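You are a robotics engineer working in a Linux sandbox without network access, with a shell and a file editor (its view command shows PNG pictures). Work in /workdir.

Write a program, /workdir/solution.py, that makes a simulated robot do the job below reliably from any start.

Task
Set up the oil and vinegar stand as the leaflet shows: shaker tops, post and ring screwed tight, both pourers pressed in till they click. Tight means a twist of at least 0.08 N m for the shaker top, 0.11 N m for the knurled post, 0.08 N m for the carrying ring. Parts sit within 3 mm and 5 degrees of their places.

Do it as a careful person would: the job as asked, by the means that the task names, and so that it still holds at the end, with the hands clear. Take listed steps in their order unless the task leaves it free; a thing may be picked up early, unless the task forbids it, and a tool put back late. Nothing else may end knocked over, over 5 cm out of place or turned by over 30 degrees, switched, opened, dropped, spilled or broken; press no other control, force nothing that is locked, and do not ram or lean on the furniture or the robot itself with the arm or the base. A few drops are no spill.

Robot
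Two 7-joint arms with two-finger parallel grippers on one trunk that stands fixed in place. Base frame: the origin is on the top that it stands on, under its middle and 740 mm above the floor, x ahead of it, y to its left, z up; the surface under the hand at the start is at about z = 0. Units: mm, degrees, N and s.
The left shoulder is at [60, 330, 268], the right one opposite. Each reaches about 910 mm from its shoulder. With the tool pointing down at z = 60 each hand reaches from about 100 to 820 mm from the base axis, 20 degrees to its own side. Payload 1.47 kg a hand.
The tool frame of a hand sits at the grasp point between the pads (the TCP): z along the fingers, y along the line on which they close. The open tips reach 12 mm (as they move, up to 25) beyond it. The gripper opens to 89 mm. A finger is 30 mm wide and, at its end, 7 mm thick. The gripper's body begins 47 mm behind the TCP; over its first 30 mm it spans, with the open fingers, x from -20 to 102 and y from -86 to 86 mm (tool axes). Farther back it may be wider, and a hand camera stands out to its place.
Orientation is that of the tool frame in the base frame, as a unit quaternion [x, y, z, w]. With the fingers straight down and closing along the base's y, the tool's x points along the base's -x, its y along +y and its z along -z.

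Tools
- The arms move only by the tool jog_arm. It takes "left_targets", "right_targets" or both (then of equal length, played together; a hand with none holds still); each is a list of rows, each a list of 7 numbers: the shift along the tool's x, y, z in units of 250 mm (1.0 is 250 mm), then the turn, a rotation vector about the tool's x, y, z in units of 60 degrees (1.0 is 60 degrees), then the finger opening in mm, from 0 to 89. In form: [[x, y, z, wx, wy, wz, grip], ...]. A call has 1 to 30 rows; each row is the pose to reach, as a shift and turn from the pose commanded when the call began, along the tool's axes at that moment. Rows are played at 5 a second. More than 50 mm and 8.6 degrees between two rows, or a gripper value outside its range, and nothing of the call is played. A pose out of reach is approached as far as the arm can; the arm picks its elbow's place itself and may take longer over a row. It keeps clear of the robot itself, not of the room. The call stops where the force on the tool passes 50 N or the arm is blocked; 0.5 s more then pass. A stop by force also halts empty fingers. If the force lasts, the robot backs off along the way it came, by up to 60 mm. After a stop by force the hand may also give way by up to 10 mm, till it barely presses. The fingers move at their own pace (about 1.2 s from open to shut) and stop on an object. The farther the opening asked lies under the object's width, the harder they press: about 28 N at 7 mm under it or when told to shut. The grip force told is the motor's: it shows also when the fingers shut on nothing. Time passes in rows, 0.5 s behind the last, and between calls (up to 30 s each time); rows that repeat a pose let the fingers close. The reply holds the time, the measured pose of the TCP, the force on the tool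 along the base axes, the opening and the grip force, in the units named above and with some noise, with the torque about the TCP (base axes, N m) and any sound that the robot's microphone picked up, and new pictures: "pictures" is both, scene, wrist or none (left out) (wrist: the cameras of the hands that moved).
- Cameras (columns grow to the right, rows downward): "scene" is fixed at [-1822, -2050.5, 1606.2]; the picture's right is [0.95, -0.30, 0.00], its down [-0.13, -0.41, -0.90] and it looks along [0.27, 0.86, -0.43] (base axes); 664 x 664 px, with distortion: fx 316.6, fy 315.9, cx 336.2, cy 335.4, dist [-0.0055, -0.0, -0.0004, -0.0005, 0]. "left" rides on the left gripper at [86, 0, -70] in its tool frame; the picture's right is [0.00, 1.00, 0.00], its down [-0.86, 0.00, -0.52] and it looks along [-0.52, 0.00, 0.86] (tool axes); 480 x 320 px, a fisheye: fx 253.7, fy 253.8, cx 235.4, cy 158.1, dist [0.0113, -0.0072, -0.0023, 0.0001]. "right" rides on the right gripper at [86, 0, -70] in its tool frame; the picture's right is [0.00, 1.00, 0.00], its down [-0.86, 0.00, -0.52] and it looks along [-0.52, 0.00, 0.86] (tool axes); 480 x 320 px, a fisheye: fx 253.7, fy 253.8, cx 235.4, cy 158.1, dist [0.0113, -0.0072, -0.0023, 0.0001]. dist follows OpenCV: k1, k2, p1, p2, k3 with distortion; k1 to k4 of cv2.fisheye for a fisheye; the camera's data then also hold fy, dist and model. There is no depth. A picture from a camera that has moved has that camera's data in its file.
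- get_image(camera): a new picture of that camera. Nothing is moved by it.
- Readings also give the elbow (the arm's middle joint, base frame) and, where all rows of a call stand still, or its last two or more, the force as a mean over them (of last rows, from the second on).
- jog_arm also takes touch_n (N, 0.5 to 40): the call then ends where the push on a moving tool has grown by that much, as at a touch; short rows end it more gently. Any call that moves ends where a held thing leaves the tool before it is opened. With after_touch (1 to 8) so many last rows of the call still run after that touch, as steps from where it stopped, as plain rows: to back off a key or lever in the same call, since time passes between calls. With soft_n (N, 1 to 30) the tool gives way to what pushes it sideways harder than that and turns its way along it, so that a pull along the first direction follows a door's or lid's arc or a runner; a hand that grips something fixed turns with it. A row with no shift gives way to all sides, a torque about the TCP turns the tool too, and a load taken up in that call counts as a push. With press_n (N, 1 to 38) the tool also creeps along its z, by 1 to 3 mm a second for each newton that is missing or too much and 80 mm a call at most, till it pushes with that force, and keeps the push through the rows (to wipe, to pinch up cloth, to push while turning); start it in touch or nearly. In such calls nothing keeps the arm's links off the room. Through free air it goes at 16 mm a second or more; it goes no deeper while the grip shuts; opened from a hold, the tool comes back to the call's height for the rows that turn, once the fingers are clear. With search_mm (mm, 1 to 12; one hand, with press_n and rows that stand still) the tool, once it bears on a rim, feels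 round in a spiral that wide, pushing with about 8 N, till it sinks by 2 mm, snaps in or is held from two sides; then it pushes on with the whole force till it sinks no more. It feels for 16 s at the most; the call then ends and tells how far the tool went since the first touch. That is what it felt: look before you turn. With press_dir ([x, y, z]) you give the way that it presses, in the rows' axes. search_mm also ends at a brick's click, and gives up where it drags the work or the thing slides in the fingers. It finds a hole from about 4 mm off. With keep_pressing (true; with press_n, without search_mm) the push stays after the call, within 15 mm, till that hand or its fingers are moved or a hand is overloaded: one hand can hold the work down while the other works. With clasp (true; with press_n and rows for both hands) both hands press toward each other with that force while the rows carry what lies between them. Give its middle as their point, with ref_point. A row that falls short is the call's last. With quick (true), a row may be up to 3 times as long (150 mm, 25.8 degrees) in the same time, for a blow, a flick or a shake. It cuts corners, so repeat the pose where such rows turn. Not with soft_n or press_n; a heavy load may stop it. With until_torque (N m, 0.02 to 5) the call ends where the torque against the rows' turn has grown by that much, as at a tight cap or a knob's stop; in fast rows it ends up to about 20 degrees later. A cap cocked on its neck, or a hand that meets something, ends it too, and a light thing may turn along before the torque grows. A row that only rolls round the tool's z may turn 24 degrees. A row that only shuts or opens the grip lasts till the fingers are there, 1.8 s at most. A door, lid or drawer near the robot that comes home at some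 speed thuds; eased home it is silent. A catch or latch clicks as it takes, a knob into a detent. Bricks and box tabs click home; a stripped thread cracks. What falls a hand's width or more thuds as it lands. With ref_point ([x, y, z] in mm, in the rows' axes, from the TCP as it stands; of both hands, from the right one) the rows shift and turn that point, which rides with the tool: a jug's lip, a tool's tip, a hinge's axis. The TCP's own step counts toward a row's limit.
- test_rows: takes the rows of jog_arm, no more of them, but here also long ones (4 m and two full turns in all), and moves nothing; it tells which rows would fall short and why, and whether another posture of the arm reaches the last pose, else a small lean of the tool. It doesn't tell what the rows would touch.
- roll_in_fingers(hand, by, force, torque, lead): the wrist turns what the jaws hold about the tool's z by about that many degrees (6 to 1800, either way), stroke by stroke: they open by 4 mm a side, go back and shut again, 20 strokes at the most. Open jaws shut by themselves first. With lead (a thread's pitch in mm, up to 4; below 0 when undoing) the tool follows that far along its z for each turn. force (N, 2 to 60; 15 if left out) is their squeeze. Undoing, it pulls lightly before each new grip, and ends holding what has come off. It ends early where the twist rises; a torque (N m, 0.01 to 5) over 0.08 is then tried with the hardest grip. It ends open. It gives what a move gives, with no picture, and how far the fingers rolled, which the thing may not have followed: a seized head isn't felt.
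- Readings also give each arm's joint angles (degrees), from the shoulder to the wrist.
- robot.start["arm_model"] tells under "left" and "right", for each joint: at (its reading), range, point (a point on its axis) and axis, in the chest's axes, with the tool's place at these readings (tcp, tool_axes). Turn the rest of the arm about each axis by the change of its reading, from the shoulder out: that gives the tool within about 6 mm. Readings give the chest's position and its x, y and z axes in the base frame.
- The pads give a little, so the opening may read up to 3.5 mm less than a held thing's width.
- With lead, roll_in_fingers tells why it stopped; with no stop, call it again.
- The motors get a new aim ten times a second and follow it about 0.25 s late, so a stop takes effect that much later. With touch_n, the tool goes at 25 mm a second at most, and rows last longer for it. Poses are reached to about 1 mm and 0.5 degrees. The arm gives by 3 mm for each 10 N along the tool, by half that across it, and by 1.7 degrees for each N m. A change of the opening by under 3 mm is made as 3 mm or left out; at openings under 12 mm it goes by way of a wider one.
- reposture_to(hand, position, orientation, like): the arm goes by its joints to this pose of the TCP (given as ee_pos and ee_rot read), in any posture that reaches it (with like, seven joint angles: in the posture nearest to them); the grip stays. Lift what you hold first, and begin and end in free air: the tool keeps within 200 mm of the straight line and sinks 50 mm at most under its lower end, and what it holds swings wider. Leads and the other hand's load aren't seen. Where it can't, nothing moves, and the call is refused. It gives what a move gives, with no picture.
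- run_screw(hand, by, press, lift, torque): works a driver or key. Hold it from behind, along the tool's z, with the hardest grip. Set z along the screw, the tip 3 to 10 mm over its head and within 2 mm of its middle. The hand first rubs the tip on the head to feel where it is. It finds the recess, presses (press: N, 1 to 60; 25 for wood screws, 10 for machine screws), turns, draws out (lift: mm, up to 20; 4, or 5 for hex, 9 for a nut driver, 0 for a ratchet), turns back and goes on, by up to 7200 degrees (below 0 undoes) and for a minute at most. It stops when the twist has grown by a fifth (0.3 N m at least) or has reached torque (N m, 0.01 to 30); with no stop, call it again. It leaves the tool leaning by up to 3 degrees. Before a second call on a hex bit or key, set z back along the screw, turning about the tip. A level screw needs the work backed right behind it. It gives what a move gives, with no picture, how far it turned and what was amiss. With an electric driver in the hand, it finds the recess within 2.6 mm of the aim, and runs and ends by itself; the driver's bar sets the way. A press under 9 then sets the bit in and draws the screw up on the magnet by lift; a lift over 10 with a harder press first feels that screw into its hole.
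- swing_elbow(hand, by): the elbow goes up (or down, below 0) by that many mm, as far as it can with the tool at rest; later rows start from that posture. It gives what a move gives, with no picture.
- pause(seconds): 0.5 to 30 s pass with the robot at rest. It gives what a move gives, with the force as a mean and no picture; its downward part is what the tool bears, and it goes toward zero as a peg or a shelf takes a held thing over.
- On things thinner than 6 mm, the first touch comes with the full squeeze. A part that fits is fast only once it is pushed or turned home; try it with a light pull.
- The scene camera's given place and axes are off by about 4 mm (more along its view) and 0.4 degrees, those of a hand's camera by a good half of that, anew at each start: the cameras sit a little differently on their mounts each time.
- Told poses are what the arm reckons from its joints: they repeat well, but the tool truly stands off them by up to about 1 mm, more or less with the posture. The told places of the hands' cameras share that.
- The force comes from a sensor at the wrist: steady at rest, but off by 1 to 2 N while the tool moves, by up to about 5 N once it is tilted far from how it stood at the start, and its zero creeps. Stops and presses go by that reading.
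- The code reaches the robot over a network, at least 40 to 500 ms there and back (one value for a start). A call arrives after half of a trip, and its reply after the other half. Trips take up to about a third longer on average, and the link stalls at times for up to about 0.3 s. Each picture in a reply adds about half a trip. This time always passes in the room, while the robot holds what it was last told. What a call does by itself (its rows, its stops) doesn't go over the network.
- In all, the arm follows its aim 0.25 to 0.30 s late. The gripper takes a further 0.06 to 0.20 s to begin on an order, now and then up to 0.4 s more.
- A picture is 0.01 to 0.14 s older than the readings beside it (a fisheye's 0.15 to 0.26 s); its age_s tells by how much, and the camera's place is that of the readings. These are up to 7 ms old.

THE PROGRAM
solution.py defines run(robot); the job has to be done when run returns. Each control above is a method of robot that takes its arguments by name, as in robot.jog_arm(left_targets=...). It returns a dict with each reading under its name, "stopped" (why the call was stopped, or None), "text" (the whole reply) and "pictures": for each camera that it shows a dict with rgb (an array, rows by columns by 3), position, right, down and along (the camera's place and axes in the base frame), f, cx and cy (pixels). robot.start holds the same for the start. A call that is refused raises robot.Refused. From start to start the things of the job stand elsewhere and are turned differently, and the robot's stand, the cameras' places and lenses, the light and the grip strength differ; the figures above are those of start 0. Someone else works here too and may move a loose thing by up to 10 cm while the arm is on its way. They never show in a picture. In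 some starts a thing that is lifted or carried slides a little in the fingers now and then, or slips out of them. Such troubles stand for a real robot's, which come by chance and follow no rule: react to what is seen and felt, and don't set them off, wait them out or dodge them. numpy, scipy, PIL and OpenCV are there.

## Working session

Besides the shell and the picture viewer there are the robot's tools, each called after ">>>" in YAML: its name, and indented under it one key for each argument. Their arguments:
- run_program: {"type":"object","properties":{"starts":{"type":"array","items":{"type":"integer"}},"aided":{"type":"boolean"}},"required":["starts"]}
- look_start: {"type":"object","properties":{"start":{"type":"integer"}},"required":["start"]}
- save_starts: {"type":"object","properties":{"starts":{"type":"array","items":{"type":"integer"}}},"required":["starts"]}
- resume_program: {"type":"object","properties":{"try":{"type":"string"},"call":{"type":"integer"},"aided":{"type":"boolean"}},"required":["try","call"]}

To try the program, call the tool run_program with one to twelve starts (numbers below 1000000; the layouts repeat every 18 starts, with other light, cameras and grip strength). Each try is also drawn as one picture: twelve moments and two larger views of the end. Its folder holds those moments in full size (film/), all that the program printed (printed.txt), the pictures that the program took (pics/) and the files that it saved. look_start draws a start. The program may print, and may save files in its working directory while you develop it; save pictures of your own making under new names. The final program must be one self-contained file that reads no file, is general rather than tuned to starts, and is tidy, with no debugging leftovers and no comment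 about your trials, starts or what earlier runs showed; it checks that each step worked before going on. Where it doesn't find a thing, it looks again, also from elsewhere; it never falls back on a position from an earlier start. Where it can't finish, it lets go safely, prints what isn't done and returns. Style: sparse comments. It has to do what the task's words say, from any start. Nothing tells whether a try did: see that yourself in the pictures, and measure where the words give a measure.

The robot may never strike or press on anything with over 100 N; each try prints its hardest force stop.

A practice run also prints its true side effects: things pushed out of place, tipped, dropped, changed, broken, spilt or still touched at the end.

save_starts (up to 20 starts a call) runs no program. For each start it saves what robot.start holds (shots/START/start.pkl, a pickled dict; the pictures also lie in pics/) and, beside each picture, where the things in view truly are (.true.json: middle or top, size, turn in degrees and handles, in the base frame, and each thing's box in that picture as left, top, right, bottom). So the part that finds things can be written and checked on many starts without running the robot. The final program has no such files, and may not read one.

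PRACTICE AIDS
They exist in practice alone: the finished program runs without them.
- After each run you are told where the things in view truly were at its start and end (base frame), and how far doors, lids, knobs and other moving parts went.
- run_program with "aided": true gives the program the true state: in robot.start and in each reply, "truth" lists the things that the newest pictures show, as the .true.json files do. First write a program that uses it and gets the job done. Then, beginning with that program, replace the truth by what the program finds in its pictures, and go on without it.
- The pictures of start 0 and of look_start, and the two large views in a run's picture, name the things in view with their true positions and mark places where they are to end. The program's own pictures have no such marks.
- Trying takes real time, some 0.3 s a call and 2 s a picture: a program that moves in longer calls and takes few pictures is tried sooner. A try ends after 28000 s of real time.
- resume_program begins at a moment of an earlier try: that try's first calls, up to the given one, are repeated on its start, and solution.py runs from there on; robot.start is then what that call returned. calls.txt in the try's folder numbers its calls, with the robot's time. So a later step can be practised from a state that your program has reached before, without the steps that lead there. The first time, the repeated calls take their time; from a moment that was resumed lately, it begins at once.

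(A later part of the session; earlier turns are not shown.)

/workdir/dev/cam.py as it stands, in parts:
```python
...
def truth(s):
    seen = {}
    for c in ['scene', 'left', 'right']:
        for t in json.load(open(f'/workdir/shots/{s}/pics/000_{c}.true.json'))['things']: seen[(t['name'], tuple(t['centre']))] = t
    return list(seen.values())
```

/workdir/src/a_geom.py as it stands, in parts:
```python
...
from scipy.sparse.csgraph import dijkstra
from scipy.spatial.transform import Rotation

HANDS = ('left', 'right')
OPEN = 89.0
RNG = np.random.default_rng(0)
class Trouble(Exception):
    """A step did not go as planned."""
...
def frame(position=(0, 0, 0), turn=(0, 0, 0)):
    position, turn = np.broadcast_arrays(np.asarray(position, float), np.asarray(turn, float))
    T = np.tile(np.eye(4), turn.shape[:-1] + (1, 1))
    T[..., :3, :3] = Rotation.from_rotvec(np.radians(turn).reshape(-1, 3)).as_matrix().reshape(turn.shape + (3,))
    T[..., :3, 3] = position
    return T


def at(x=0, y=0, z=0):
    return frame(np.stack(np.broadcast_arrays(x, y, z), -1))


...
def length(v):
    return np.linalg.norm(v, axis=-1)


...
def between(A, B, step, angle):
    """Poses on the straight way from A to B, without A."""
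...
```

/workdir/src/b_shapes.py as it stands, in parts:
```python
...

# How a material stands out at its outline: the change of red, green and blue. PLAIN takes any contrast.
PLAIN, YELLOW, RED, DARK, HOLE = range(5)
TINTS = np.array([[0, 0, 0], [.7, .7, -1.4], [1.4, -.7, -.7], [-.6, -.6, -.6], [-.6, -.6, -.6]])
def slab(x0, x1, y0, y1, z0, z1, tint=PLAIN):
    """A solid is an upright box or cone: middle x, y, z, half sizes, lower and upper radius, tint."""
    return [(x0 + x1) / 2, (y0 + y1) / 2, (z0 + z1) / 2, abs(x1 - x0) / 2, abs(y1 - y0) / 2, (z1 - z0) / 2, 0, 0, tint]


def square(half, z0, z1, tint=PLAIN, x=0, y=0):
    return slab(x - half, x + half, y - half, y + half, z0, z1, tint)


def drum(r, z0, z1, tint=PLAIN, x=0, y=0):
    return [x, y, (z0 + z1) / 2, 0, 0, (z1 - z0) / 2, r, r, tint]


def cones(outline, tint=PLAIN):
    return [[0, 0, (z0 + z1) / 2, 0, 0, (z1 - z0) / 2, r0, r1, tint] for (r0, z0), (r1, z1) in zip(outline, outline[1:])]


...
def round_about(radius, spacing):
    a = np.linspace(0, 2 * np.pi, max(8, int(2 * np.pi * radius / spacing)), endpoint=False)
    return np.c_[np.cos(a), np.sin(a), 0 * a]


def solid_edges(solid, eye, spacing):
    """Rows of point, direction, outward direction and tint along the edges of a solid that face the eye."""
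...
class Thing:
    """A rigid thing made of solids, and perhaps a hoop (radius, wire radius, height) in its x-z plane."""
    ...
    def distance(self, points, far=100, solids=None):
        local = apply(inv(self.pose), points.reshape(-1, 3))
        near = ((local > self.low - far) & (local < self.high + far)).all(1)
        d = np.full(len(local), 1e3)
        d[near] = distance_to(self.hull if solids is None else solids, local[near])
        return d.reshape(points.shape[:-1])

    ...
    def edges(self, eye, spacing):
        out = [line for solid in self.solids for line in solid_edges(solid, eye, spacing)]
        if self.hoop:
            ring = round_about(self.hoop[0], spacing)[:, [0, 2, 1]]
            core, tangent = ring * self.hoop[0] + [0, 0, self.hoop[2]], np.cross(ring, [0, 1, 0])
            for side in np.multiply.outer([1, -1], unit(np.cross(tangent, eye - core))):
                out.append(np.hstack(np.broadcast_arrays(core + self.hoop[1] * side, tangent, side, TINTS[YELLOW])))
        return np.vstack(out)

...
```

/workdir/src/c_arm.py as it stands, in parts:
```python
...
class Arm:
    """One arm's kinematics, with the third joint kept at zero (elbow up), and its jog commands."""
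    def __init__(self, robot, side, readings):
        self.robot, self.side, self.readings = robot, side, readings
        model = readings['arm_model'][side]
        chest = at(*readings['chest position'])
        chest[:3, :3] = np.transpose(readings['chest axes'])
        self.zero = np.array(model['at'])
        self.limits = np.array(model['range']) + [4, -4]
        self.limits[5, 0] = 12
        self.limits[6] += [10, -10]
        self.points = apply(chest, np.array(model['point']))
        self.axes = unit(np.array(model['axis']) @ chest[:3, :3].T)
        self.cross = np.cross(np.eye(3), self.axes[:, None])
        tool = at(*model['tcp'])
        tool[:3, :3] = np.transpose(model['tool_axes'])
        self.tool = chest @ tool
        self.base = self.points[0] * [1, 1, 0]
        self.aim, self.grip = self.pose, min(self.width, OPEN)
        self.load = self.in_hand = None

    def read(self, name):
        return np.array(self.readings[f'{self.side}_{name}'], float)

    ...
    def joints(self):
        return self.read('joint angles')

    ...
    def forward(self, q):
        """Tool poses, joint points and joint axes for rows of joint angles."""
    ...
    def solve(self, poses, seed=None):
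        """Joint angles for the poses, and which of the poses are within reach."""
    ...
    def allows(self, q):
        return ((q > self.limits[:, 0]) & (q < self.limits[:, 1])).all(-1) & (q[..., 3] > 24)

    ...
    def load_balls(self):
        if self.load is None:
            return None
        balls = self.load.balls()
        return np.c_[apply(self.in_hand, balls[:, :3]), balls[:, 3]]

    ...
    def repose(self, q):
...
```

View /tmp/m.png

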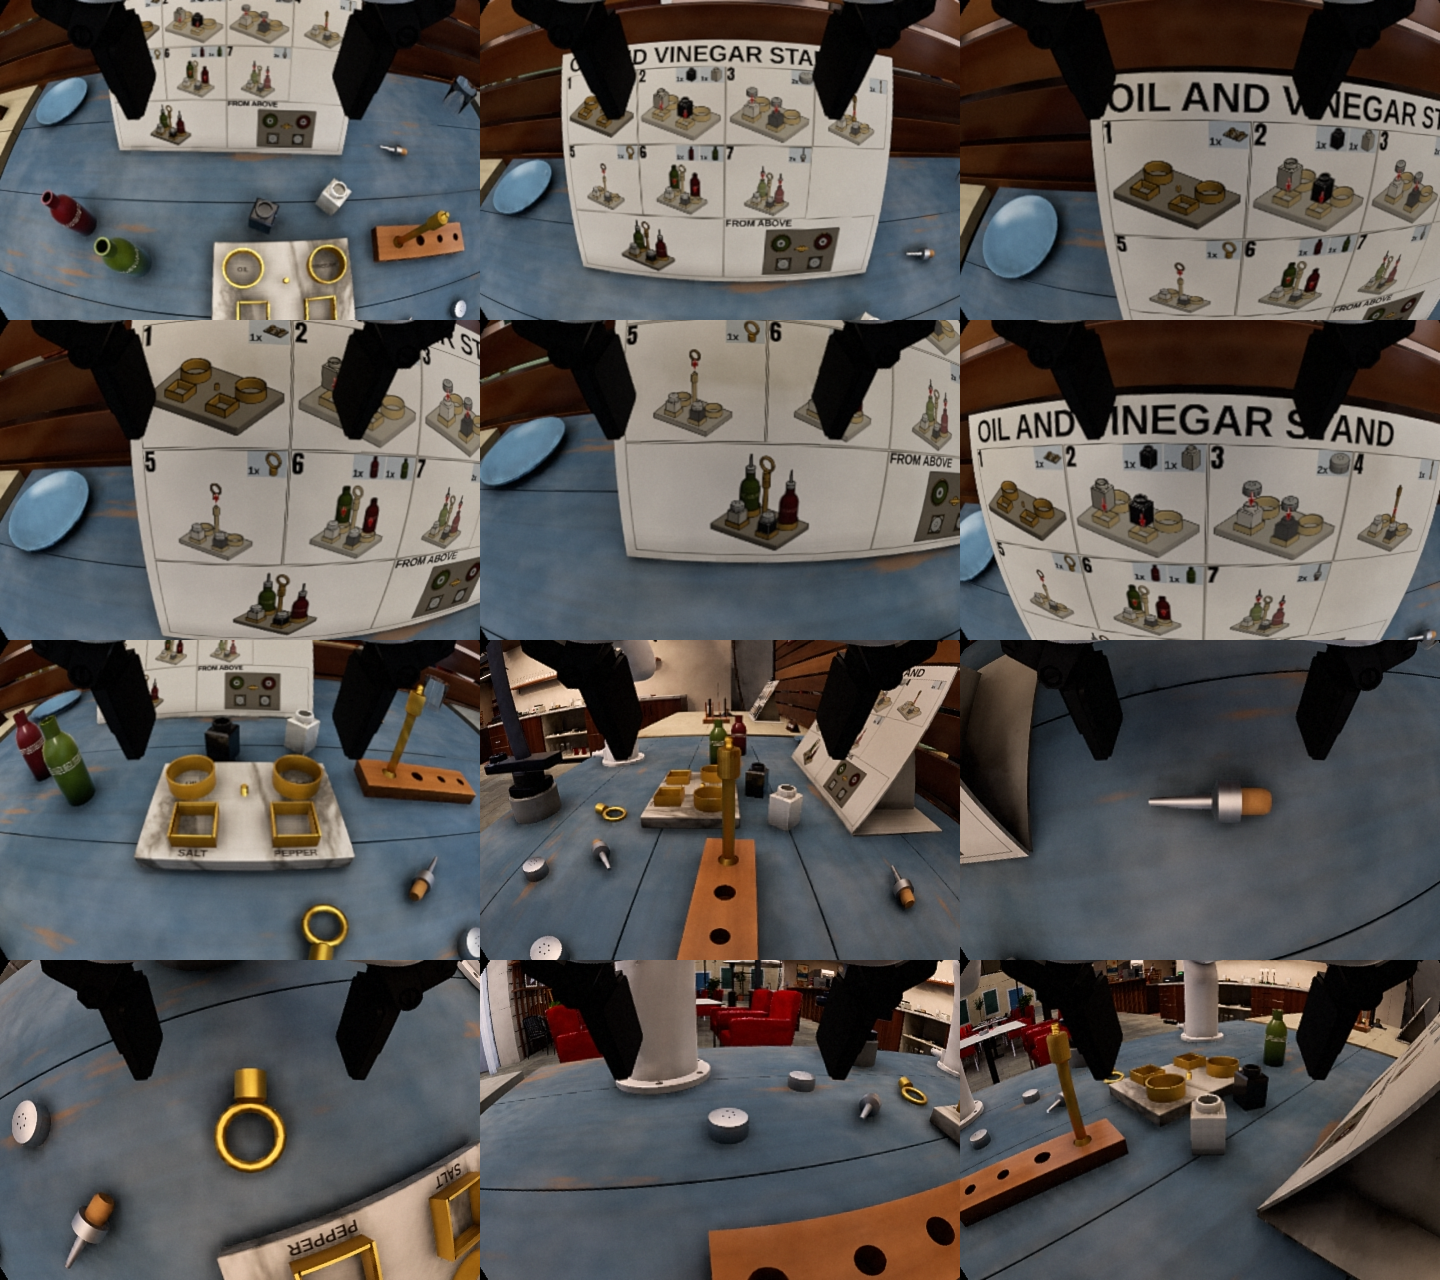

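```bash
cd /workdir; cut -c1-260 runs/007_start3/printed.txt | head -50; echo; cut -c1-260 runs/011_start3/printed.txt | tail -50
```

```text
1 go [269.0, 94.9, 248.7] z [-0.    0.01 -1.  ] yaw -143.9 w 44.8 0.0 F [-0.2, -0.2, -0.3] T [0.03, -0.03, 0.0]   q [162 -38 -81 111 -38  78  56] t 123.8
2 rp [358.1, -142.6, 259.3] z [ 0.  0. -1.] yaw -179.9 w 44.8 0.0 F [-0.2, 0.0, -0.1] T [-0.01, -0.02, 0.0]   q [ 32 -24   1 135   0  69  32] t 127.3
3 go [357.4, -142.1, 184.1] z [ 0.  0. -1.] yaw -179.9 w 44.8 0.0 F [-0.2, -0.3, -0.2] T [0.04, -0.02, 0.0]   q [ 31 -20   1 144   0  55  32] t 128.7
    a knurled post [358.0, -142.0, 75.0] -94.0 0 [5.0, 145.0]
5 go [357.7, -142.3, 136.8] z [ 0.  0. -1.] yaw -179.9 w 44.8 0.1 F [-0.2, -0.3, -0.4] T [0.05, -0.03, -0.01]   q [ 31 -15   1 149   0  46  32] t 130.6
6 go [357.7, -142.2, 136.7] z [ 0.  0. -1.] yaw -179.9 w 20.0 27.9 F [-0.3, -0.3, -0.3] T [0.03, -0.03, -0.01]   q [ 31 -15   1 149   0  46  32] t 132.1
7 go [357.5, -141.9, 165.1] z [ 0.  0. -1.] yaw -179.9 w 20.0 27.8 F [-0.3, -0.3, -2.2] T [0.04, -0.04, 0.0]   q [ 31 -18   2 146   1  52  32] t 133.5
8 go [357.8, -142.6, 229.8] z [ 0.  0. -1.] yaw -179.9 w 20.0 28.3 F [-0.2, -0.2, -2.1] T [0.03, -0.02, 0.0]   q [ 30 -23   2 139   1  64  31] t 134.9
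    b knurled post [358.0, -142.0, 168.0] -94.0 0 [98.0, 238.0]
10 go [316.7, 50.0, 229.8] z [ 0.  0. -1.] yaw -179.9 w 20.0 27.6 F [-0.4, -0.4, -1.9] T [0.05, -0.04, 0.0]   q [ 38  -2  18 119   1  63  55] t 136.9
11 go [316.8, 49.8, 171.9] z [ 0.  0. -1.] yaw -179.9 w 20.0 27.9 F [-0.4, -0.2, -2.1] T [0.04, -0.05, -0.01]   q [ 38   2  18 125  -1  54  56] t 138.3
    c knurled post [317.0, 50.0, 110.0] -94.0 0 [40.0, 180.0]
13 go [316.8, 49.8, 155.8] z [ 0.  0. -1.] yaw -179.9 w 20.0 27.6 F [-0.1, 0.1, -2.8] T [0.02, -0.07, -0.01] stopped in row 18 (right hand): the force on the tool changed by as much as was asked; the commanded pose now   q [ 38   3  18 126  -1  51  57] t 142.5
    d knurled post [317.0, 50.0, 94.0] -94.0 0 [24.0, 164.0]
15 go [316.9, 50.1, 155.7] z [ 0. -0. -1.] yaw 160.0 w 20.0 27.5 F [-2.0, -2.7, 3.2] T [0.0, 0.0, 0.02]   q [ 38   3  18 126  -1  51  77] t 143.9
16 go [316.9, 50.2, 155.7] z [ 0. -0. -1.] yaw 140.1 w 20.0 28.1 F [-1.3, -1.1, 2.5] T [0.01, -0.01, 0.01]   q [ 39   3  17 126  -1  51  97] t 145.3
17 go [317.0, 50.2, 155.6] z [ 0. -0. -1.] yaw 119.9 w 20.0 28.0 F [-0.5, 0.1, 0.3] T [0.0, -0.04, -0.02]   q [ 39   3  17 126  -1  51 117] t 146.7
18 go [317.1, 50.3, 155.5] z [ 0. -0. -1.] yaw 100.1 w 20.0 27.7 F [-0.5, -0.9, 2.5] T [0.01, -0.03, 0.01]   q [ 40   3  16 126  -1  51 137] t 148.1
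19 go [317.2, 50.3, 155.4] z [ 0. -0. -1.] yaw 79.9 w 20.0 28.0 F [-0.4, -1.1, 2.7] T [0.02, 0.0, 0.02]   q [ 40   3  16 126  -1  51 157] t 149.4
20 go [317.3, 50.3, 155.4] z [-0. -0. -1.] yaw 61.4 w 20.0 27.8 F [-0.8, -0.8, 2.6] T [0.01, -0.03, 0.03]  {'right hand out of reach, approached as far as the arm can': 'row 3 (row 3: joint 7 at its end (1 is at the shoulder); short by 0.0 mm and 1.0 degrees)'
    e knurled post [317.0, 50.0, 93.0] 147.0 0 [23.0, 163.0]
22 roll {'by': 360, 'force': 15, 'lead': 1.25, 'torque': 0.2} [317.2, 50.6, 153.1] z [ 0.01  0.   -1.  ] yaw -118.8 w 31.2 0.0 F [-0.2, -0.2, -0.2] T [0.03, -0.02, 0.0]  {'fingers rolled': 360.0, 'strokes': 4} q [ 32   3  24 126  -2  50  -4] t 186.3
    j0 knurled post [317.0, 50.0, 92.0] 147.0 0 [22.0, 162.0]
24 roll {'by': 360, 'force': 15, 'lead': 1.25, 'torque': 0.2} [317.3, 50.1, 151.1] z [ 0.01  0.01 -1.  ] yaw -118.9 w 31.2 0.0 F [0.0, 0.0, -0.1] T [0.01, 0.0, -0.01]  {'fingers rolled': 360.0, 'strokes': 4} q [ 30   4  26 127  -2  50  -4] t 214.4
    j1 knurled post [317.0, 50.0, 91.0] 147.0 0 [21.0, 161.0]
26 roll {'by': 360, 'force': 15, 'lead': 1.25, 'torque': 0.2} [317.4, 49.3, 149.8] z [ 0.01  0.01 -1.  ] yaw -64.7 w 31.2 0.0 F [-0.1, -0.2, -0.3] T [0.04, 0.0, -0.01] the twist at the wrist rose to the torque asked for {'fingers rolled': 237.0, 'strokes': 5} 
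    j2 knurled post [317.0, 50.0, 90.0] -94.0 0 [20.0, 160.0]

24 go [316.8, 49.2, 214.7] z [ 0. -0. -1.] yaw 130.2 w 56.4 0.0 F [0.0, 0.1, -0.5] T [-0.02, 0.02, 0.01]   q [ 49  -1   7 121   0  60 106] t 331.8
25 go [316.9, 49.3, 214.4] z [ 0.  0. -1.] yaw -50.1 w 56.4 0.1 F [-0.2, 0.2, -0.3] T [-0.02, -0.01, 0.0]   q [ 48  -1   8 121   0  60 -74] t 334.1
26 go [317.2, 49.4, 214.3] z [ 0.  0. -1.] yaw -50.1 w 6.9 28.1 F [0.9, 1.0, -0.2] T [0.03, -0.05, 0.0]   q [ 48  -1   8 121   0  60 -74] t 335.7
27 go [317.0, 49.8, 213.8] z [-0.  0. -1.] yaw 130.2 w 6.9 27.7 F [0.7, 0.9, -0.3] T [0.06, -0.02, 0.02]   q [ 44  -1  12 121   0  60 105] t 340.5
28 go [316.7, 49.9, 214.3] z [-0.01 -0.   -1.  ] yaw 130.3 w 56.0 0.1 F [-0.1, -0.2, -0.4] T [0.03, -0.01, -0.01]   q [ 44  -1  12 120   0  61 105] t 342.8
29 go [316.9, 49.2, 214.7] z [ 0. -0. -1.] yaw -49.8 w 56.0 0.1 F [0.2, 0.0, -0.3] T [0.01, 0.02, 0.01]   q [ 43  -1  13 121   0  61 -74] t 345.2
30 go [317.1, 49.4, 214.6] z [ 0. -0. -1.] yaw -49.9 w 6.9 28.3 F [0.7, 0.7, -0.4] T [0.04, -0.04, -0.02]   q [ 43  -1  13 121   0  60 -74] t 346.8
31 go [317.1, 49.2, 214.4] z [ 0. -0. -1.] yaw -90.5 w 7.1 27.2 F [0.0, -0.9, -0.1] T [-0.03, 0.02, 0.23] stopped in row 4 (right hand): the torque grew by the amount asked; the commanded pose is now the measured one  q [ 42  -1  14 121   0  61 -34] t 348.5
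    b knurled post [317.0, 50.0, 90.0] -94.0 0 [20.0, 160.0]
    b carrying ring [317.0, 50.0, 179.0] 90.0 0 [150.0, 207.0]
33 go [317.1, 49.2, 214.4] z [ 0. -0. -1.] yaw -91.0 w 40.5 0.1 F [-0.1, 0.0, -0.4] T [0.0, 0.0, 0.0]   q [ 42  -1  14 121   0  61 -33] t 350.0
34 go [316.7, 49.5, 314.0] z [ 0. -0. -1.] yaw -91.0 w 40.5 0.0 F [0.0, 0.1, -1.1] T [-0.02, 0.01, -0.01]   q [ 42  -4  14 107   1  77 -34] t 351.1
35 rp [299.6, -400.2, 330.0] z [ 0. -0. -1.] yaw 179.7 w 40.5 0.1 F [0.0, -0.1, -0.3] T [0.02, 0.02, 0.01]   q [-16 -45   0 137   0  88 -16] t 353.1
=====
36 rp [338.9, 270.1, 279.7] z [-0.  0. -1.] yaw 180.0 w 88.8 0.1 F [0.2, 0.3, 0.6] T [-0.04, 0.02, 0.0]   q [ 12 -38   0 142   0  77  12] t 354.1
37 go [338.2, 269.9, 169.7] z [-0. -0. -1.] yaw -180.0 w 50.0 0.0 F [0.0, 0.2, 0.7] T [-0.03, -0.01, 0.01]   q [ 11 -34   1 157   0  57  12] t 355.7
    c270 oil bottle [339.0, 270.0, 58.0] 158.0 0 [0.0, 116.0]
    c270 vinegar bottle [395.0, 381.0, 58.0] -55.0 0 [0.0, 116.0]
39 go [338.7, 270.4, 123.0] z [ 0.  0. -1.] yaw -180.0 w 50.0 0.0 F [0.0, 0.3, 0.5] T [-0.05, 0.0, 0.01]   q [ 11 -28   1 162   1  46  12] t 357.3
40 go [338.5, 270.3, 122.8] z [-0. -0. -1.] yaw -180.0 w 22.0 27.4 F [0.0, 0.2, 0.4] T [-0.03, -0.01, 0.01]   q [ 11 -28   1 162   0  46  12] t 358.7
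41 go [338.7, 269.9, 200.2] z [-0. -0. -1.] yaw -180.0 w 22.0 27.9 F [0.2, 0.1, -1.3] T [-0.03, 0.03, 0.0]   q [ 11 -36   1 154   1  63  12] t 360.1
    d270 oil bottle [339.0, 270.0, 136.0] 158.0 0 [77.0, 194.0]
    d270 vinegar bottle [395.0, 381.0, 58.0] -55.0 0 [0.0, 116.0]
43 go [339.1, 270.0, 344.8] z [-0. -0. -1.] yaw -180.0 w 22.0 28.0 F [0.0, 0.0, -1.1] T [-0.01, 0.0, 0.01]   q [ 11 -37   1 130   1  87  12] t 361.9
44 go [335.4, 108.1, 345.1] z [ 0.  0. -1.] yaw -90.2 w 22.0 28.1 F [0.1, 0.5, -1.1] T [-0.07, 0.02, 0.0]   q [ -8 -31  35 120  17  86 112] t 364.9
45 go [334.7, 108.3, 169.8] z [ 0.  0. -1.] yaw -90.2 w 22.0 27.8 F [-0.2, 0.2, -0.9] T [-0.03, -0.03, 0.0]   q [ -7 -26  44 145  21  56 112] t 366.9
    e270 oil bottle [335.0, 109.0, 105.0] -114.0 0 [47.0, 163.0]
47 go [335.7, 108.0, 142.8] z [ 0.  0. -1.] yaw -90.2 w 22.0 28.2 F [-0.7, 0.4, 1.1] T [0.0, 0.07, 0.01] stopped in row 16 (left hand): the force on the tool changed by as much as was asked; the commanded pose now l  q [ -8 -22  46 147  20  50 113] t 370.9
    f270 oil bottle [336.0, 108.0, 78.0] -115.0 0 [20.0, 136.0]
49 go [335.7, 108.0, 142.7] z [ 0.  0. -1.] yaw -90.1 w 40.5 0.0 F [0.0, 0.3, 0.4] T [-0.05, 0.0, 0.01]   q [ -8 -22  46 147  20  50 113] t 372.1
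50 go [334.0, 108.7, 300.0] z [ 0.  0. -1.] yaw -90.1 w 40.5 0.0 F [-0.4, 0.1, 0.3] T [-0.03, -0.06, 0.0]   q [ -6 -32  36 128  18  79 111] t 373.6
51 rp [395.1, 380.9, 280.3] z [ 0. -0. -1.] yaw -180.0 w 40.5 0.0 F [-0.2, 0.0, 0.3] T [-0.01, -0.03, 0.0]   q [ -8 -27   0 134   0  73  -9] t 376.8
52 go [395.1, 381.0, 169.8] z [-0.  0. -1.] yaw 180.0 w 50.4 0.1 F [0.0, 0.1, 0.7] T [-0.02, 0.01, 0.0]   q [ -8 -21   0 148   0  53  -8] t 378.3
    c90 oil bottle [336.0, 108.0, 78.0] -114.0 0 [20.0, 136.0]
    c90 vinegar bottle [395.0, 381.0, 58.0] -55.0 0 [0.0, 116.0]
54 go [394.6, 381.2, 122.7] z [-0.  0. -1.] yaw 180.0 w 50.4 0.0 F [-0.1, 0.1, 0.5] T [-0.02, -0.02, 0.0]   q [ -8 -16   0 152   0  44  -8] t 380.0
55 go [394.5, 381.2, 122.5] z [-0. -0. -1.] yaw -180.0 w 22.0 27.9 F [-0.1, 0.2, 0.7] T [-0.04, -0.03, 0.0]   q [ -8 -16   0 152   0  44  -8] t 381.8
56 go [394.6, 380.8, 200.0] z [-0.  0. -1.] yaw 180.0 w 22.0 28.5 F [0.0, 0.3, -1.0] T [-0.05, 0.0, 0.0]   q [ -8 -24   0 145   0  59  -8] t 383.1
    d90 oil bottle [336.0, 108.0, 78.0] -114.0 0 [20.0, 136.0]
    d90 vinegar bottle [395.0, 381.0, 135.0] -60.0 0 [77.0, 193.0]
58 go [394.9, 380.7, 345.1] z [-0.  0. -1.] yaw 180.0 w 22.0 28.1 F [-0.2, 0.2, -1.2] T [-0.03, -0.04, 0.0]   q [ -8 -27   0 123   0  84  -8] t 385.0
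59 go [334.7, -8.4, 344.7] z [ 0. -0. -1.] yaw 89.8 w 22.0 27.6 F [0.0, 0.3, -1.0] T [-0.05, -0.01, 0.0]   q [ 24 -10  24 107   4  81 -42] t 388.1
60 go [335.0, -7.7, 170.1] z [ 0.  0. -1.] yaw 90.0 w 22.0 27.1 F [0.0, 0.1, -1.2] T [-0.02, -0.01, 0.0]   q [ 25  -3  26 130   1  53 -40] t 390.1
    e90 oil bottle [336.0, 108.0, 78.0] -114.0 0 [20.0, 136.0]
    e90 vinegar bottle [335.0, -8.0, 105.0] -150.0 0 [47.0, 163.0]
62 go [335.2, -8.4, 143.2] z [-0.  0. -1.] yaw 90.0 w 22.0 27.8 F [-0.5, 0.6, 0.7] T [-0.01, 0.0, 0.0] stopped in row 16 (left hand): the force on the tool changed by as much as was asked; the commanded pose now l  q [ 25   0  26 132   0  48 -39] t 394.1
    f90 oil bottle [336.0, 108.0, 78.0] -114.0 0 [20.0, 136.0]
    f90 vinegar bottle [335.0, -8.0, 78.0] -150.0 0 [20.0, 136.0]
64 go [335.2, -8.4, 143.1] z [-0.  0. -1.] yaw 90.0 w 40.5 0.1 F [0.0, 0.2, 0.2] T [-0.03, 0.0, 0.0]   q [ 25   0  26 132   0  48 -39] t 395.3
65 go [334.0, -6.7, 299.8] z [ 0.  0. -1.] yaw 90.0 w 40.5 0.0 F [-0.2, 0.3, 0.0] T [-0.03, -0.03, 0.0]   q [ 24 -10  24 114   4  74 -43] t 396.7
```

>>> save_starts:
  starts: [18,19,20,21,22,23,24,25,26,27,28,29,30,31,32,33,34,35]

```text
shots/18: start.pkl, pics/000_scene.true.json, pics/000_right.true.json, pics/000_left.true.json
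shots/19: start.pkl, pics/000_scene.true.json, pics/000_right.true.json, pics/000_left.true.json
shots/20: start.pkl, pics/000_scene.true.json, pics/000_right.true.json, pics/000_left.true.json
shots/21: start.pkl, pics/000_scene.true.json, pics/000_right.true.json, pics/000_left.true.json
shots/22: start.pkl, pics/000_scene.true.json, pics/000_right.true.json, pics/000_left.true.json
shots/23: start.pkl, pics/000_scene.true.json, pics/000_right.true.json, pics/000_left.true.json
shots/24: start.pkl, pics/000_scene.true.json, pics/000_right.true.json, pics/000_left.true.json
shots/25: start.pkl, pics/000_scene.true.json, pics/000_right.true.json, pics/000_left.true.json
shots/26: start.pkl, pics/000_scene.true.json, pics/000_right.true.json, pics/000_left.true.json
shots/27: start.pkl, pics/000_scene.true.json, pics/000_right.true.json, pics/000_left.true.json
shots/28: start.pkl, pics/000_scene.true.json, pics/000_right.true.json, pics/000_left.true.json
shots/29: start.pkl, pics/000_scene.true.json, pics/000_right.true.json, pics/000_left.true.json
shots/30: start.pkl, pics/000_scene.true.json, pics/000_right.true.json, pics/000_left.true.json
shots/31: start.pkl, pics/000_scene.true.json, pics/000_right.true.json, pics/000_left.true.json
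shots/32: start.pkl, pics/000_scene.true.json, pics/000_right.true.json, pics/000_left.true.json
shots/33: start.pkl, pics/000_scene.true.json, pics/000_right.true.json, pics/000_left.true.json
shots/34: start.pkl, pics/000_scene.true.json, pics/000_right.true.json, pics/000_left.true.json
shots/35: start.pkl, pics/000_scene.true.json, pics/000_right.true.json, pics/000_left.true.json
```

```bash
cd /workdir; cat > /tmp/t.py <<'E'
exec(open('dev/load.py').read()); exec(open('dev/cam.py').read())
for s in list(range(18)) + [18,19,20,21]:
    st = pickle.load(open(f'shots/{s}/start.pkl','rb'))
    pl = [t for t in truth(s) if 'plinth' in t['name']]
    print(s, pl[0]['centre'][:2] if pl else None, pl[0]['yaw'] if pl else None, *[(np.round(st[h+'_ee_pos']).astype(int).tolist(), np.round(st[h+'_joint angles']).astype(int).tolist()) for h in HANDS])
print(st['arm_model']['left']['range'])
for s in (0, 18, 2, 20): print(sorted((t['name'], t['centre'][:2]) for t in truth(s)))
E
python /tmp/t.py
```

```text
0 [305.0, -50.0] -90.0 ([524, 51, 346], [9, 14, 26, 81, -6, 86, -145]) ([258, -678, 307], [-105, -20, 38, 119, 12, 77, 108])
1 [322.0, -102.0] -45.0 ([385, 72, 325], [43, -12, -4, 114, -1, 78, -141]) ([445, -266, 324], [86, -40, -55, 117, -32, 89, -141])
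2 [450.0, -5.0] -180.0 ([434, 162, 296], [40, -14, -14, 120, -3, 74, -153]) ([356, -161, 349], [47, -27, -13, 122, -6, 85, -144])
3 [305.0, 50.0] -90.0 ([377, 106, 311], [45, -18, -8, 121, -3, 76, -142]) ([405, -223, 312], [78, -36, -45, 124, -25, 84, -138])
4 [251.0, -102.0] -45.0 ([460, 51, 258], [25, 2, 10, 109, 0, 69, -144]) ([376, -322, 337], [77, -56, -44, 125, -36, 100, -138])
5 [357.0, -138.0] -45.0 ([389, 44, 331], [33, -8, 7, 109, 1, 79, -140]) ([423, -426, 326], [-55, -25, 32, 121, 13, 81, 153])
6 [322.0, -103.0] -45.0 ([462, 17, 350], [27, 7, 12, 89, -1, 84, -141]) ([371, -506, 352], [-59, -26, 22, 119, 10, 85, 141])
7 [251.0, -32.0] -45.0 ([463, 12, 292], [26, 7, 13, 98, -2, 75, -140]) ([550, -330, 293], [104, -34, -84, 102, -34, 84, -154])
8 [251.0, -32.0] -45.0 ([429, 172, 274], [50, -16, -24, 124, -7, 70, -151]) ([451, -256, 263], [89, -41, -62, 124, -36, 80, -138])
9 [357.0, -138.0] -45.0 ([459, 60, 259], [25, 1, 9, 110, 0, 68, -146]) ([382, -261, 300], [62, -39, -37, 131, -23, 82, -145])
10 [305.0, -50.0] -90.0 ([463, 1, 280], [27, 8, 13, 98, -2, 73, -139]) ([468, -439, 288], [-64, -16, 44, 118, 11, 73, 156])
11 [251.0, -32.0] -45.0 ([462, 33, 244], [24, 5, 13, 108, -1, 66, -142]) ([366, -389, 322], [-49, -38, 27, 131, 16, 85, 151])
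12 [322.0, -102.0] -45.0 ([462, -38, 222], [35, 15, 8, 100, -2, 66, -136]) ([403, -512, 266], [-67, -21, 34, 128, 12, 70, 141])
13 [216.0, -67.0] -45.0 ([463, 6, 319], [24, 8, 16, 93, -2, 80, -140]) ([665, -330, 216], [-33, 35, 47, 82, -26, 74, -165])
14 [392.0, -173.0] -45.0 ([462, -23, 284], [33, 11, 9, 94, -2, 75, -138]) ([386, -512, 283], [-64, -24, 29, 128, 12, 74, 140])
15 [251.0, -32.0] -45.0 ([461, 38, 254], [27, 4, 9, 108, -1, 68, -144]) ([470, -442, 283], [-64, -15, 44, 119, 11, 72, 156])
16 [450.0, -5.0] -180.0 ([403, 228, 330], [40, -25, -19, 123, -8, 81, -156]) ([423, -188, 290], [61, -21, -34, 124, -12, 74, -148])
17 [286.0, -138.0] -45.0 ([387, -58, 305], [49, 6, 1, 98, 0, 77, -130]) ([550, -330, 216], [105, -40, -88, 111, -42, 75, -150])
18 [305.0, -50.0] -90.0 ([388, 59, 308], [32, -11, 6, 115, 1, 76, -142]) ([369, -279, 302], [70, -49, -41, 132, -30, 88, -139])
19 [322.0, -102.0] -45.0 ([384, 77, 317], [44, -13, -5, 116, -1, 77, -141]) ([402, -228, 267], [64, -31, -39, 132, -20, 74, -145])
20 [450.0, -5.0] -180.0 ([429, 173, 300], [77, -23, -46, 120, -17, 77, -142]) ([415, -204, 251], [52, -22, -29, 132, -11, 68, -151])
21 [305.0, 50.0] -90.0 ([363, 145, 314], [54, -26, -18, 126, -8, 79, -141]) ([400, -234, 286], [77, -39, -46, 130, -28, 81, -138])
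[[-175.0, 175.0], [-116.0, 118.0], [-175.0, 175.0], [-3.0, 181.0], [-175.0, 175.0], [-95.0, 178.0], [-175.0, 175.0]]
[('carrying ring', [440.0, -21.0]), ('knurled post', [368.0, -246.0]), ('leaflet', [635.0, -140.0]), ('marble plinth', [305.0, -50.0]), ('oil bottle', [418.0, 136.0]), ('pepper shaker', [229.0, -221.0]), ('pourer', [125.0, -161.0]), ('salt shaker', [272.0, 148.0]), ('shaker top', [180.0, -341.0]), ('shaker top', [257.0, -326.0]), ('vinegar bottle', [149.0, 120.0])]
[('carrying ring', [440.0, -21.0]), ('fittings block', [367.0, -306.0]), ('knurled post', [368.0, -246.0]), ('leaflet', [635.0, -140.0]), ('marble plinth', [305.0, -50.0]), ('oil bottle', [418.0, 136.0]), ('pepper shaker', [229.0, -221.0]), ('pourer', [67.0, -185.0]), ('pourer', [124.0, -161.0]), ('salt shaker', [272.0, 148.0]), ('shaker top', [179.0, -341.0]), ('shaker top', [257.0, -326.0]), ('vinegar bottle', [150.0, 120.0])]
[('carrying ring', [488.0, 142.0]), ('fittings block', [208.0, -101.0]), ('knurled post', [267.0, -93.0]), ('leaflet', [516.0, -364.0]), ('marble plinth', [450.0, -5.0]), ('oil bottle', [603.0, 94.0]), ('pepper shaker', [757.0, 67.0]), ('pourer', [232.0, 11.0]), ('pourer', [287.0, -6.0]), ('salt shaker', [464.0, -151.0]), ('shaker top', [95.0, 143.0]), ('shaker top', [320.0, 112.0]), ('vinegar bottle', [772.0, -163.0])]
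[('carrying ring', [488.0, 142.0]), ('fittings block', [208.0, -101.0]), ('knurled post', [267.0, -93.0]), ('leaflet', [516.0, -364.0]), ('marble plinth', [450.0, -5.0]), ('oil bottle', [603.0, 94.0]), ('pepper shaker', [757.0, 67.0]), ('pourer', [232.0, 11.0]), ('pourer', [287.0, -6.0]), ('salt shaker', [464.0, -151.0]), ('shaker top', [95.0, 143.0]), ('shaker top', [320.0, 112.0]), ('vinegar bottle', [772.0, -163.0])]
```

```bash
cd /workdir; python - <<'E'
import re
p='src/b_shapes.py'; s=open(p).read()
s=s.replace('''# How a material stands out at its outline: the change of red, green and blue. PLAIN takes any contrast.
PLAIN, YELLOW, RED, DARK, HOLE = range(5)''','''# How a material stands out at its outline: the change of red, green and blue. PLAIN takes any contrast.
PLAIN, YELLOW, RED, DARK, HOLE, UNSEEN = range(6)''')
s=s.replace("out = [line for solid in self.solids for line in solid_edges(solid, eye, spacing)]","out = [line for solid in self.solids if solid[8] != UNSEEN for line in solid_edges(solid, eye, spacing)]")
open(p,'w').write(s)
p='src/c_arm.py'; s=open(p).read()
s=s.replace("        self.limits[6] += [10, -10]\n","")
open(p,'w').write(s)
E
cat > src/e_parts.py <<'E'
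# ---------------------------------------------------------------- the things of the job

class Part(Thing):
    """A part with z along its axis. It is gripped at the height spot, where it is width wide, with the finger tips
    depth beyond that point. A hand that comes from the side sits higher by shift."""
    solids = hoop = None
    rolls, pitches = np.arange(0, 360, 15), (0, 15, -15, 30, -30, 45, 60, 75, 90)
    shift = turns = travel = 0

    def __init__(self, name):
        super().__init__(name, self.solids, hoop=self.hoop)


class Shaker(Part):
    solids = [square(17.05, 0, 45.9), drum(12.2, 45.9, 57), drum(9.6, 56, 57, HOLE)]
    width, spot, depth, rolls, overlap = 34, 37, 9, np.arange(0, 360, 90), 16


class Top(Part):
    solids = [drum(16, 0, 15), drum(12, 15, 17, UNSEEN)]
    width, spot, depth, overlap = 32.8, 9, 5, 4
    turns, travel = 1.5, 5


class Post(Part):
    solids = [drum(8.6, 0, 14, YELLOW), drum(5.8, 14, 106, YELLOW), drum(9.9, 106, 129.5, YELLOW),
              drum(3.1, 129.5, 139.5, YELLOW)]
    width, spot, depth, overlap = 20, 118, 9, 7
    turns, travel = 3, 4


class Ring(Part):
    solids, hoop = [drum(8.7, 0, 13.5, YELLOW), drum(5, 13.5, 18, UNSEEN)], (16.9, 2.8, 36)
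    width, spot, depth, overlap = 40.7, 36, 6, 6
    rolls, pitches = np.array([90, 270]), (98, 90, 82, 105)
    turns, travel = 3, 4


class Bottle(Part):
    solids = [drum(22.4, 0, 70), *cones([(22.4, 70), (20.8, 81), (16.1, 89), (10.75, 95)]), drum(10.75, 95, 116),
              drum(8.6, 115, 116, HOLE)]
    width, spot, depth, shift, overlap = 22, 106, 8, 6, 20


class Pourer(Part):
    solids = [*cones([(5.6, 0), (7.8, 17.4)], RED), drum(10.9, 17.4, 28.5), *cones([(3.6, 28.5), (1.5, 62)])]
    width, spot, depth, shift, overlap = 21.6, 23, 8, 11, 15
    pitches = (90, 82, 98, 75, 105)


SQUARE_SEATS = [(-45.5, -36.2), (45.5, -36.2)]
ROUND_SEATS = [(-58.2, 30), (58.2, 30)]
STUD = (0, 12)
PLINTH = [slab(-100, 100, -70, 70, 17.8, 18.8), slab(-99, 99, -69, 69, 0, 17, UNSEEN), drum(3.5, 19, 31.5, YELLOW, *STUD),
          *(square(20.2, 19, 36.2, YELLOW, *xy) for xy in SQUARE_SEATS),
          *(drum(26.5, 19, 40.2, YELLOW, *xy) for xy in ROUND_SEATS)]
BLOCK = [slab(-100, 100, -28, 28, 0, 20, RED)]
LEAFLET = [slab(-210, 210, 0, 1, 0, 305), slab(-209, 209, 2, 100, 0, 290, UNSEEN)]
LEAFLET_LEAN = frame([0, -95, 0], [-29.5, 0, 0])
MAST = [drum(52, 0, 95), slab(-105, 78, -27, 27, 92, 118), slab(-200, 25, -22, 22, 118, 900)]


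E
cat > src/f_cell.py <<'E'
# ---------------------------------------------------------------- getting about

class Cell:
    """The arms, what stands round them, and the ways between."""

    def __init__(self, robot):
        self.readings = dict(robot.start)
        self.arms = [Arm(robot, side, self.readings) for side in HANDS]
        self.trunk = Thing('trunk', MAST + [drum(68, 0, 215, PLAIN, *arm.base[:2]) for arm in self.arms], at())
        self.things = []
        self.floor = 0
        self.walls = self.known_room()

    def known_room(self):
        """Upright planes round the arms and the space between them, which no wall can cross."""
        balls = [arm.balls(arm.joints[None], OPEN) for arm in self.arms]
        centres = np.vstack([c[0] for c, _ in balls] + [arm.base for arm in self.arms] + [[330, 0, 0]])
        radii = np.hstack([r + 25 for _, r in balls] + [150, 150, 300])
        normals = round_about(3, 1)
        return np.c_[-normals, (centres @ normals.T + radii[:, None]).max(0)]

    def other(self, arm):
        return self.arms[arm is self.arms[0]]

    def gaps(self, arm, q, opening, load=None, other=None):
        """The free space round the arm, and round what it holds, for each row of joint angles."""
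        centres, radii = arm.balls(q, opening, load)
        d = np.minimum((centres @ self.walls[:, :3].T + self.walls[:, 3]).min(-1), centres[..., 2] - self.floor)
        d += 5 * (radii < 4)
        for thing in [self.trunk, *self.things]:
            if thing.pose is not None and thing is not arm.load:
                d = np.minimum(d, thing.distance(centres))
        their_centres, their_radii = self.other(arm).balls((self.other(arm).joints if other is None else other)[None], OPEN)
        big = their_radii > 15
        apart = cdist(centres.reshape(-1, 3), their_centres[0, big]) - their_radii[big] - 25
        d = np.minimum(d, apart.min(1).reshape(d.shape))
        return (d - radii * np.where(radii > 15, 1.12, 1)).min(1)

    def rest(self, arm):
        """A folded posture that leaves the work to the other arm."""
        q = np.array([[q1, q2, 0, q4, 0, q2 + 180 - q4 + 90, 0] for q1 in range(-150, 151, 10)
                      for q2, q4 in ((-45, 125), (-25, 110), (-5, 90))], float)
        q[:, 5] = 180 - q[:, 1] - q[:, 3]
        hands = arm.forward(q)[0][:, :3, 3]
        merit = np.minimum(length(hands - [400, 0, 300]), 480) - .3 * np.abs(q[:, 0])
        far = np.array([np.sign(self.other(arm).base[1]) * 90, 0, 0, 90, 0, 90, 0])
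        return q[np.argmax(merit + 20 * np.minimum(self.gaps(arm, q, OPEN, other=far), 35))]

    def route(self, arm, goal):
        """Joint waypoints to the goal, from a roadmap whose edges are checked only when a shortest way uses them."""
        ends, load = np.array([arm.joints, goal]), arm.load_balls()
        poses = arm.forward(ends)[0]
        tight = self.gaps(arm, ends, arm.grip, load) - 1
        shifts = [at(z=z) @ poses @ at(z=-back) for z, back in ((40, 0), (90, 0), (150, 0), (240, 0), (0, 70), (90, 70))]
        near, ok = arm.solve(np.array(shifts), np.tile(ends, (len(shifts), 1)))
        near = near[ok]

        def free(a, b):
            q = np.linspace(a, b, int(np.abs(b - a).max() / 1.5) + 2)
            away = np.abs(q[:, None] - ends).max(-1)
            return (self.gaps(arm, q, arm.grip, load) >= np.minimum((tight + .7 * away).min(1), 22)).all()

        for spread in (12, 30, 60):
            mixed = ends[0] + RNG.random((80, 1)) * (ends[1] - ends[0]) + spread * RNG.normal(size=(80, 7))
            mixed[:, 1] -= spread / 2
            mixed[:, 2] = 0
            extra = np.vstack([near, mixed[arm.allows(mixed)]])
            nodes = np.vstack([ends, extra[self.gaps(arm, extra, arm.grip, load) > 22]])
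            hands = arm.forward(nodes)[0][:, :3, 3]
            cost = cdist(nodes, nodes, 'chebyshev') + cdist(hands, hands) / 5 + 20
            checked = set()
            for _ in range(400):
                total, after = dijkstra(cost, indices=1, return_predecessors=True)
                if np.isinf(total[0]):
                    break
                path = [0]
                while path[-1] != 1:
                    path.append(after[path[-1]])
                for i, j in zip(path, path[1:]):
                    if (i, j) not in checked and not free(nodes[i], nodes[j]):
                        cost[i, j] = cost[j, i] = 0
                        break
                    checked.add((i, j))
                else:
                    return nodes[path]
        raise Trouble(f'no free way for the {arm.side} arm')

    def travel(self, arm, goal):
        path = self.route(arm, goal)
        for a, b in zip(path, path[1:]):
            for parts in range(1, 9):
                q = np.linspace(a, b, 2 * parts + 1)
                hands = arm.forward(q)[0][:, :3, 3]
                if length(hands[1::2] - (hands[:-1:2] + hands[2::2]) / 2).max() < 35 and np.abs(q[2] - q[0]).max() < 150:
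                    break
            for stop in q[2::2] if np.abs(b - a).max() > .5 else ():
                arm.repose(stop)

    def take_turn(self, arm, goal):
        """Brings the arm to the goal, once the other one is out of the way."""
        other = self.other(arm)
        if np.abs(other.joints - other.parked).max() > 5:
            self.travel(other, other.parked)
        self.travel(arm, goal)

    def rate(self, arm, poses, starts, opening):
        """Joint angles at the starts, and the cost of the straight ways from there to the poses."""
        q, ok = arm.solve(poses)
        begin = q.copy()
        begin[ok], reached = arm.solve(starts[ok], q[ok])
        ok[ok] = reached & (np.abs(begin - q)[ok].max(1) < 40)
        cost = np.full(len(q), np.inf)
        if ok.any():
            gaps = [self.gaps(arm, (q + k * (begin - q))[ok], opening, other=self.other(arm).parked) for k in (0, .3, .6, 1)]
            gap = np.minimum(np.min(gaps, 0), gaps[-1] - 4)
            slack = np.minimum(q[ok] - arm.limits[:, 0], arm.limits[:, 1] - q[ok]).min(1).clip(0, q[ok, 3] - 20)
            cost[ok] = np.where(gap > 1, 60 / np.maximum(gap, 1), np.inf) + 20 / (slack + 2)
        return begin, cost


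E
sed -i 's/^from scipy.spatial.transform import Rotation/from scipy.spatial.distance import cdist\nfrom scipy.spatial.transform import Rotation/' src/a_geom.py
python - <<'E'
exec(open('/workdir/dev/load.py').read())
st = pickle.load(open('/workdir/shots/3/start.pkl','rb'))
c = Cell(type('R',(),dict(start=st)))
for a in c.arms:
    for q in ([0,-45,0,125,0,100,0],[0,-25,0,110,0,95,0],[30,-5,0,90,0,95,0]):
        T = a.forward(np.array([q],float))[0][0]; print(a.side, q, T[:3,3], T[:3,2], T[:3,0])
E
```

```text
left [0, -45, 0, 125, 0, 100, 0] [289.83 329.63 401.47] [-0.  0. -1.] [ 1. -0. -0.]
left [0, -25, 0, 110, 0, 95, 0] [394.27 329.57 416.16] [-0.  0. -1.] [ 1. -0. -0.]
left [30, -5, 0, 90, 0, 95, 0] [438.6  110.95 424.87] [ 0.  0. -1.] [ 0.87 -0.5  -0.  ]
right [0, -45, 0, 125, 0, 100, 0] [ 289.57 -330.42  401.61] [ 0.  0. -1.] [ 1. -0.  0.]
right [0, -25, 0, 110, 0, 95, 0] [ 394.   -330.47  416.3 ] [ 0.  0. -1.] [ 1. -0.  0.]
right [30, -5, 0, 90, 0, 95, 0] [ 438.6  -111.91  425.02] [ 0.  0. -1.] [0.87 0.5  0.  ]
```

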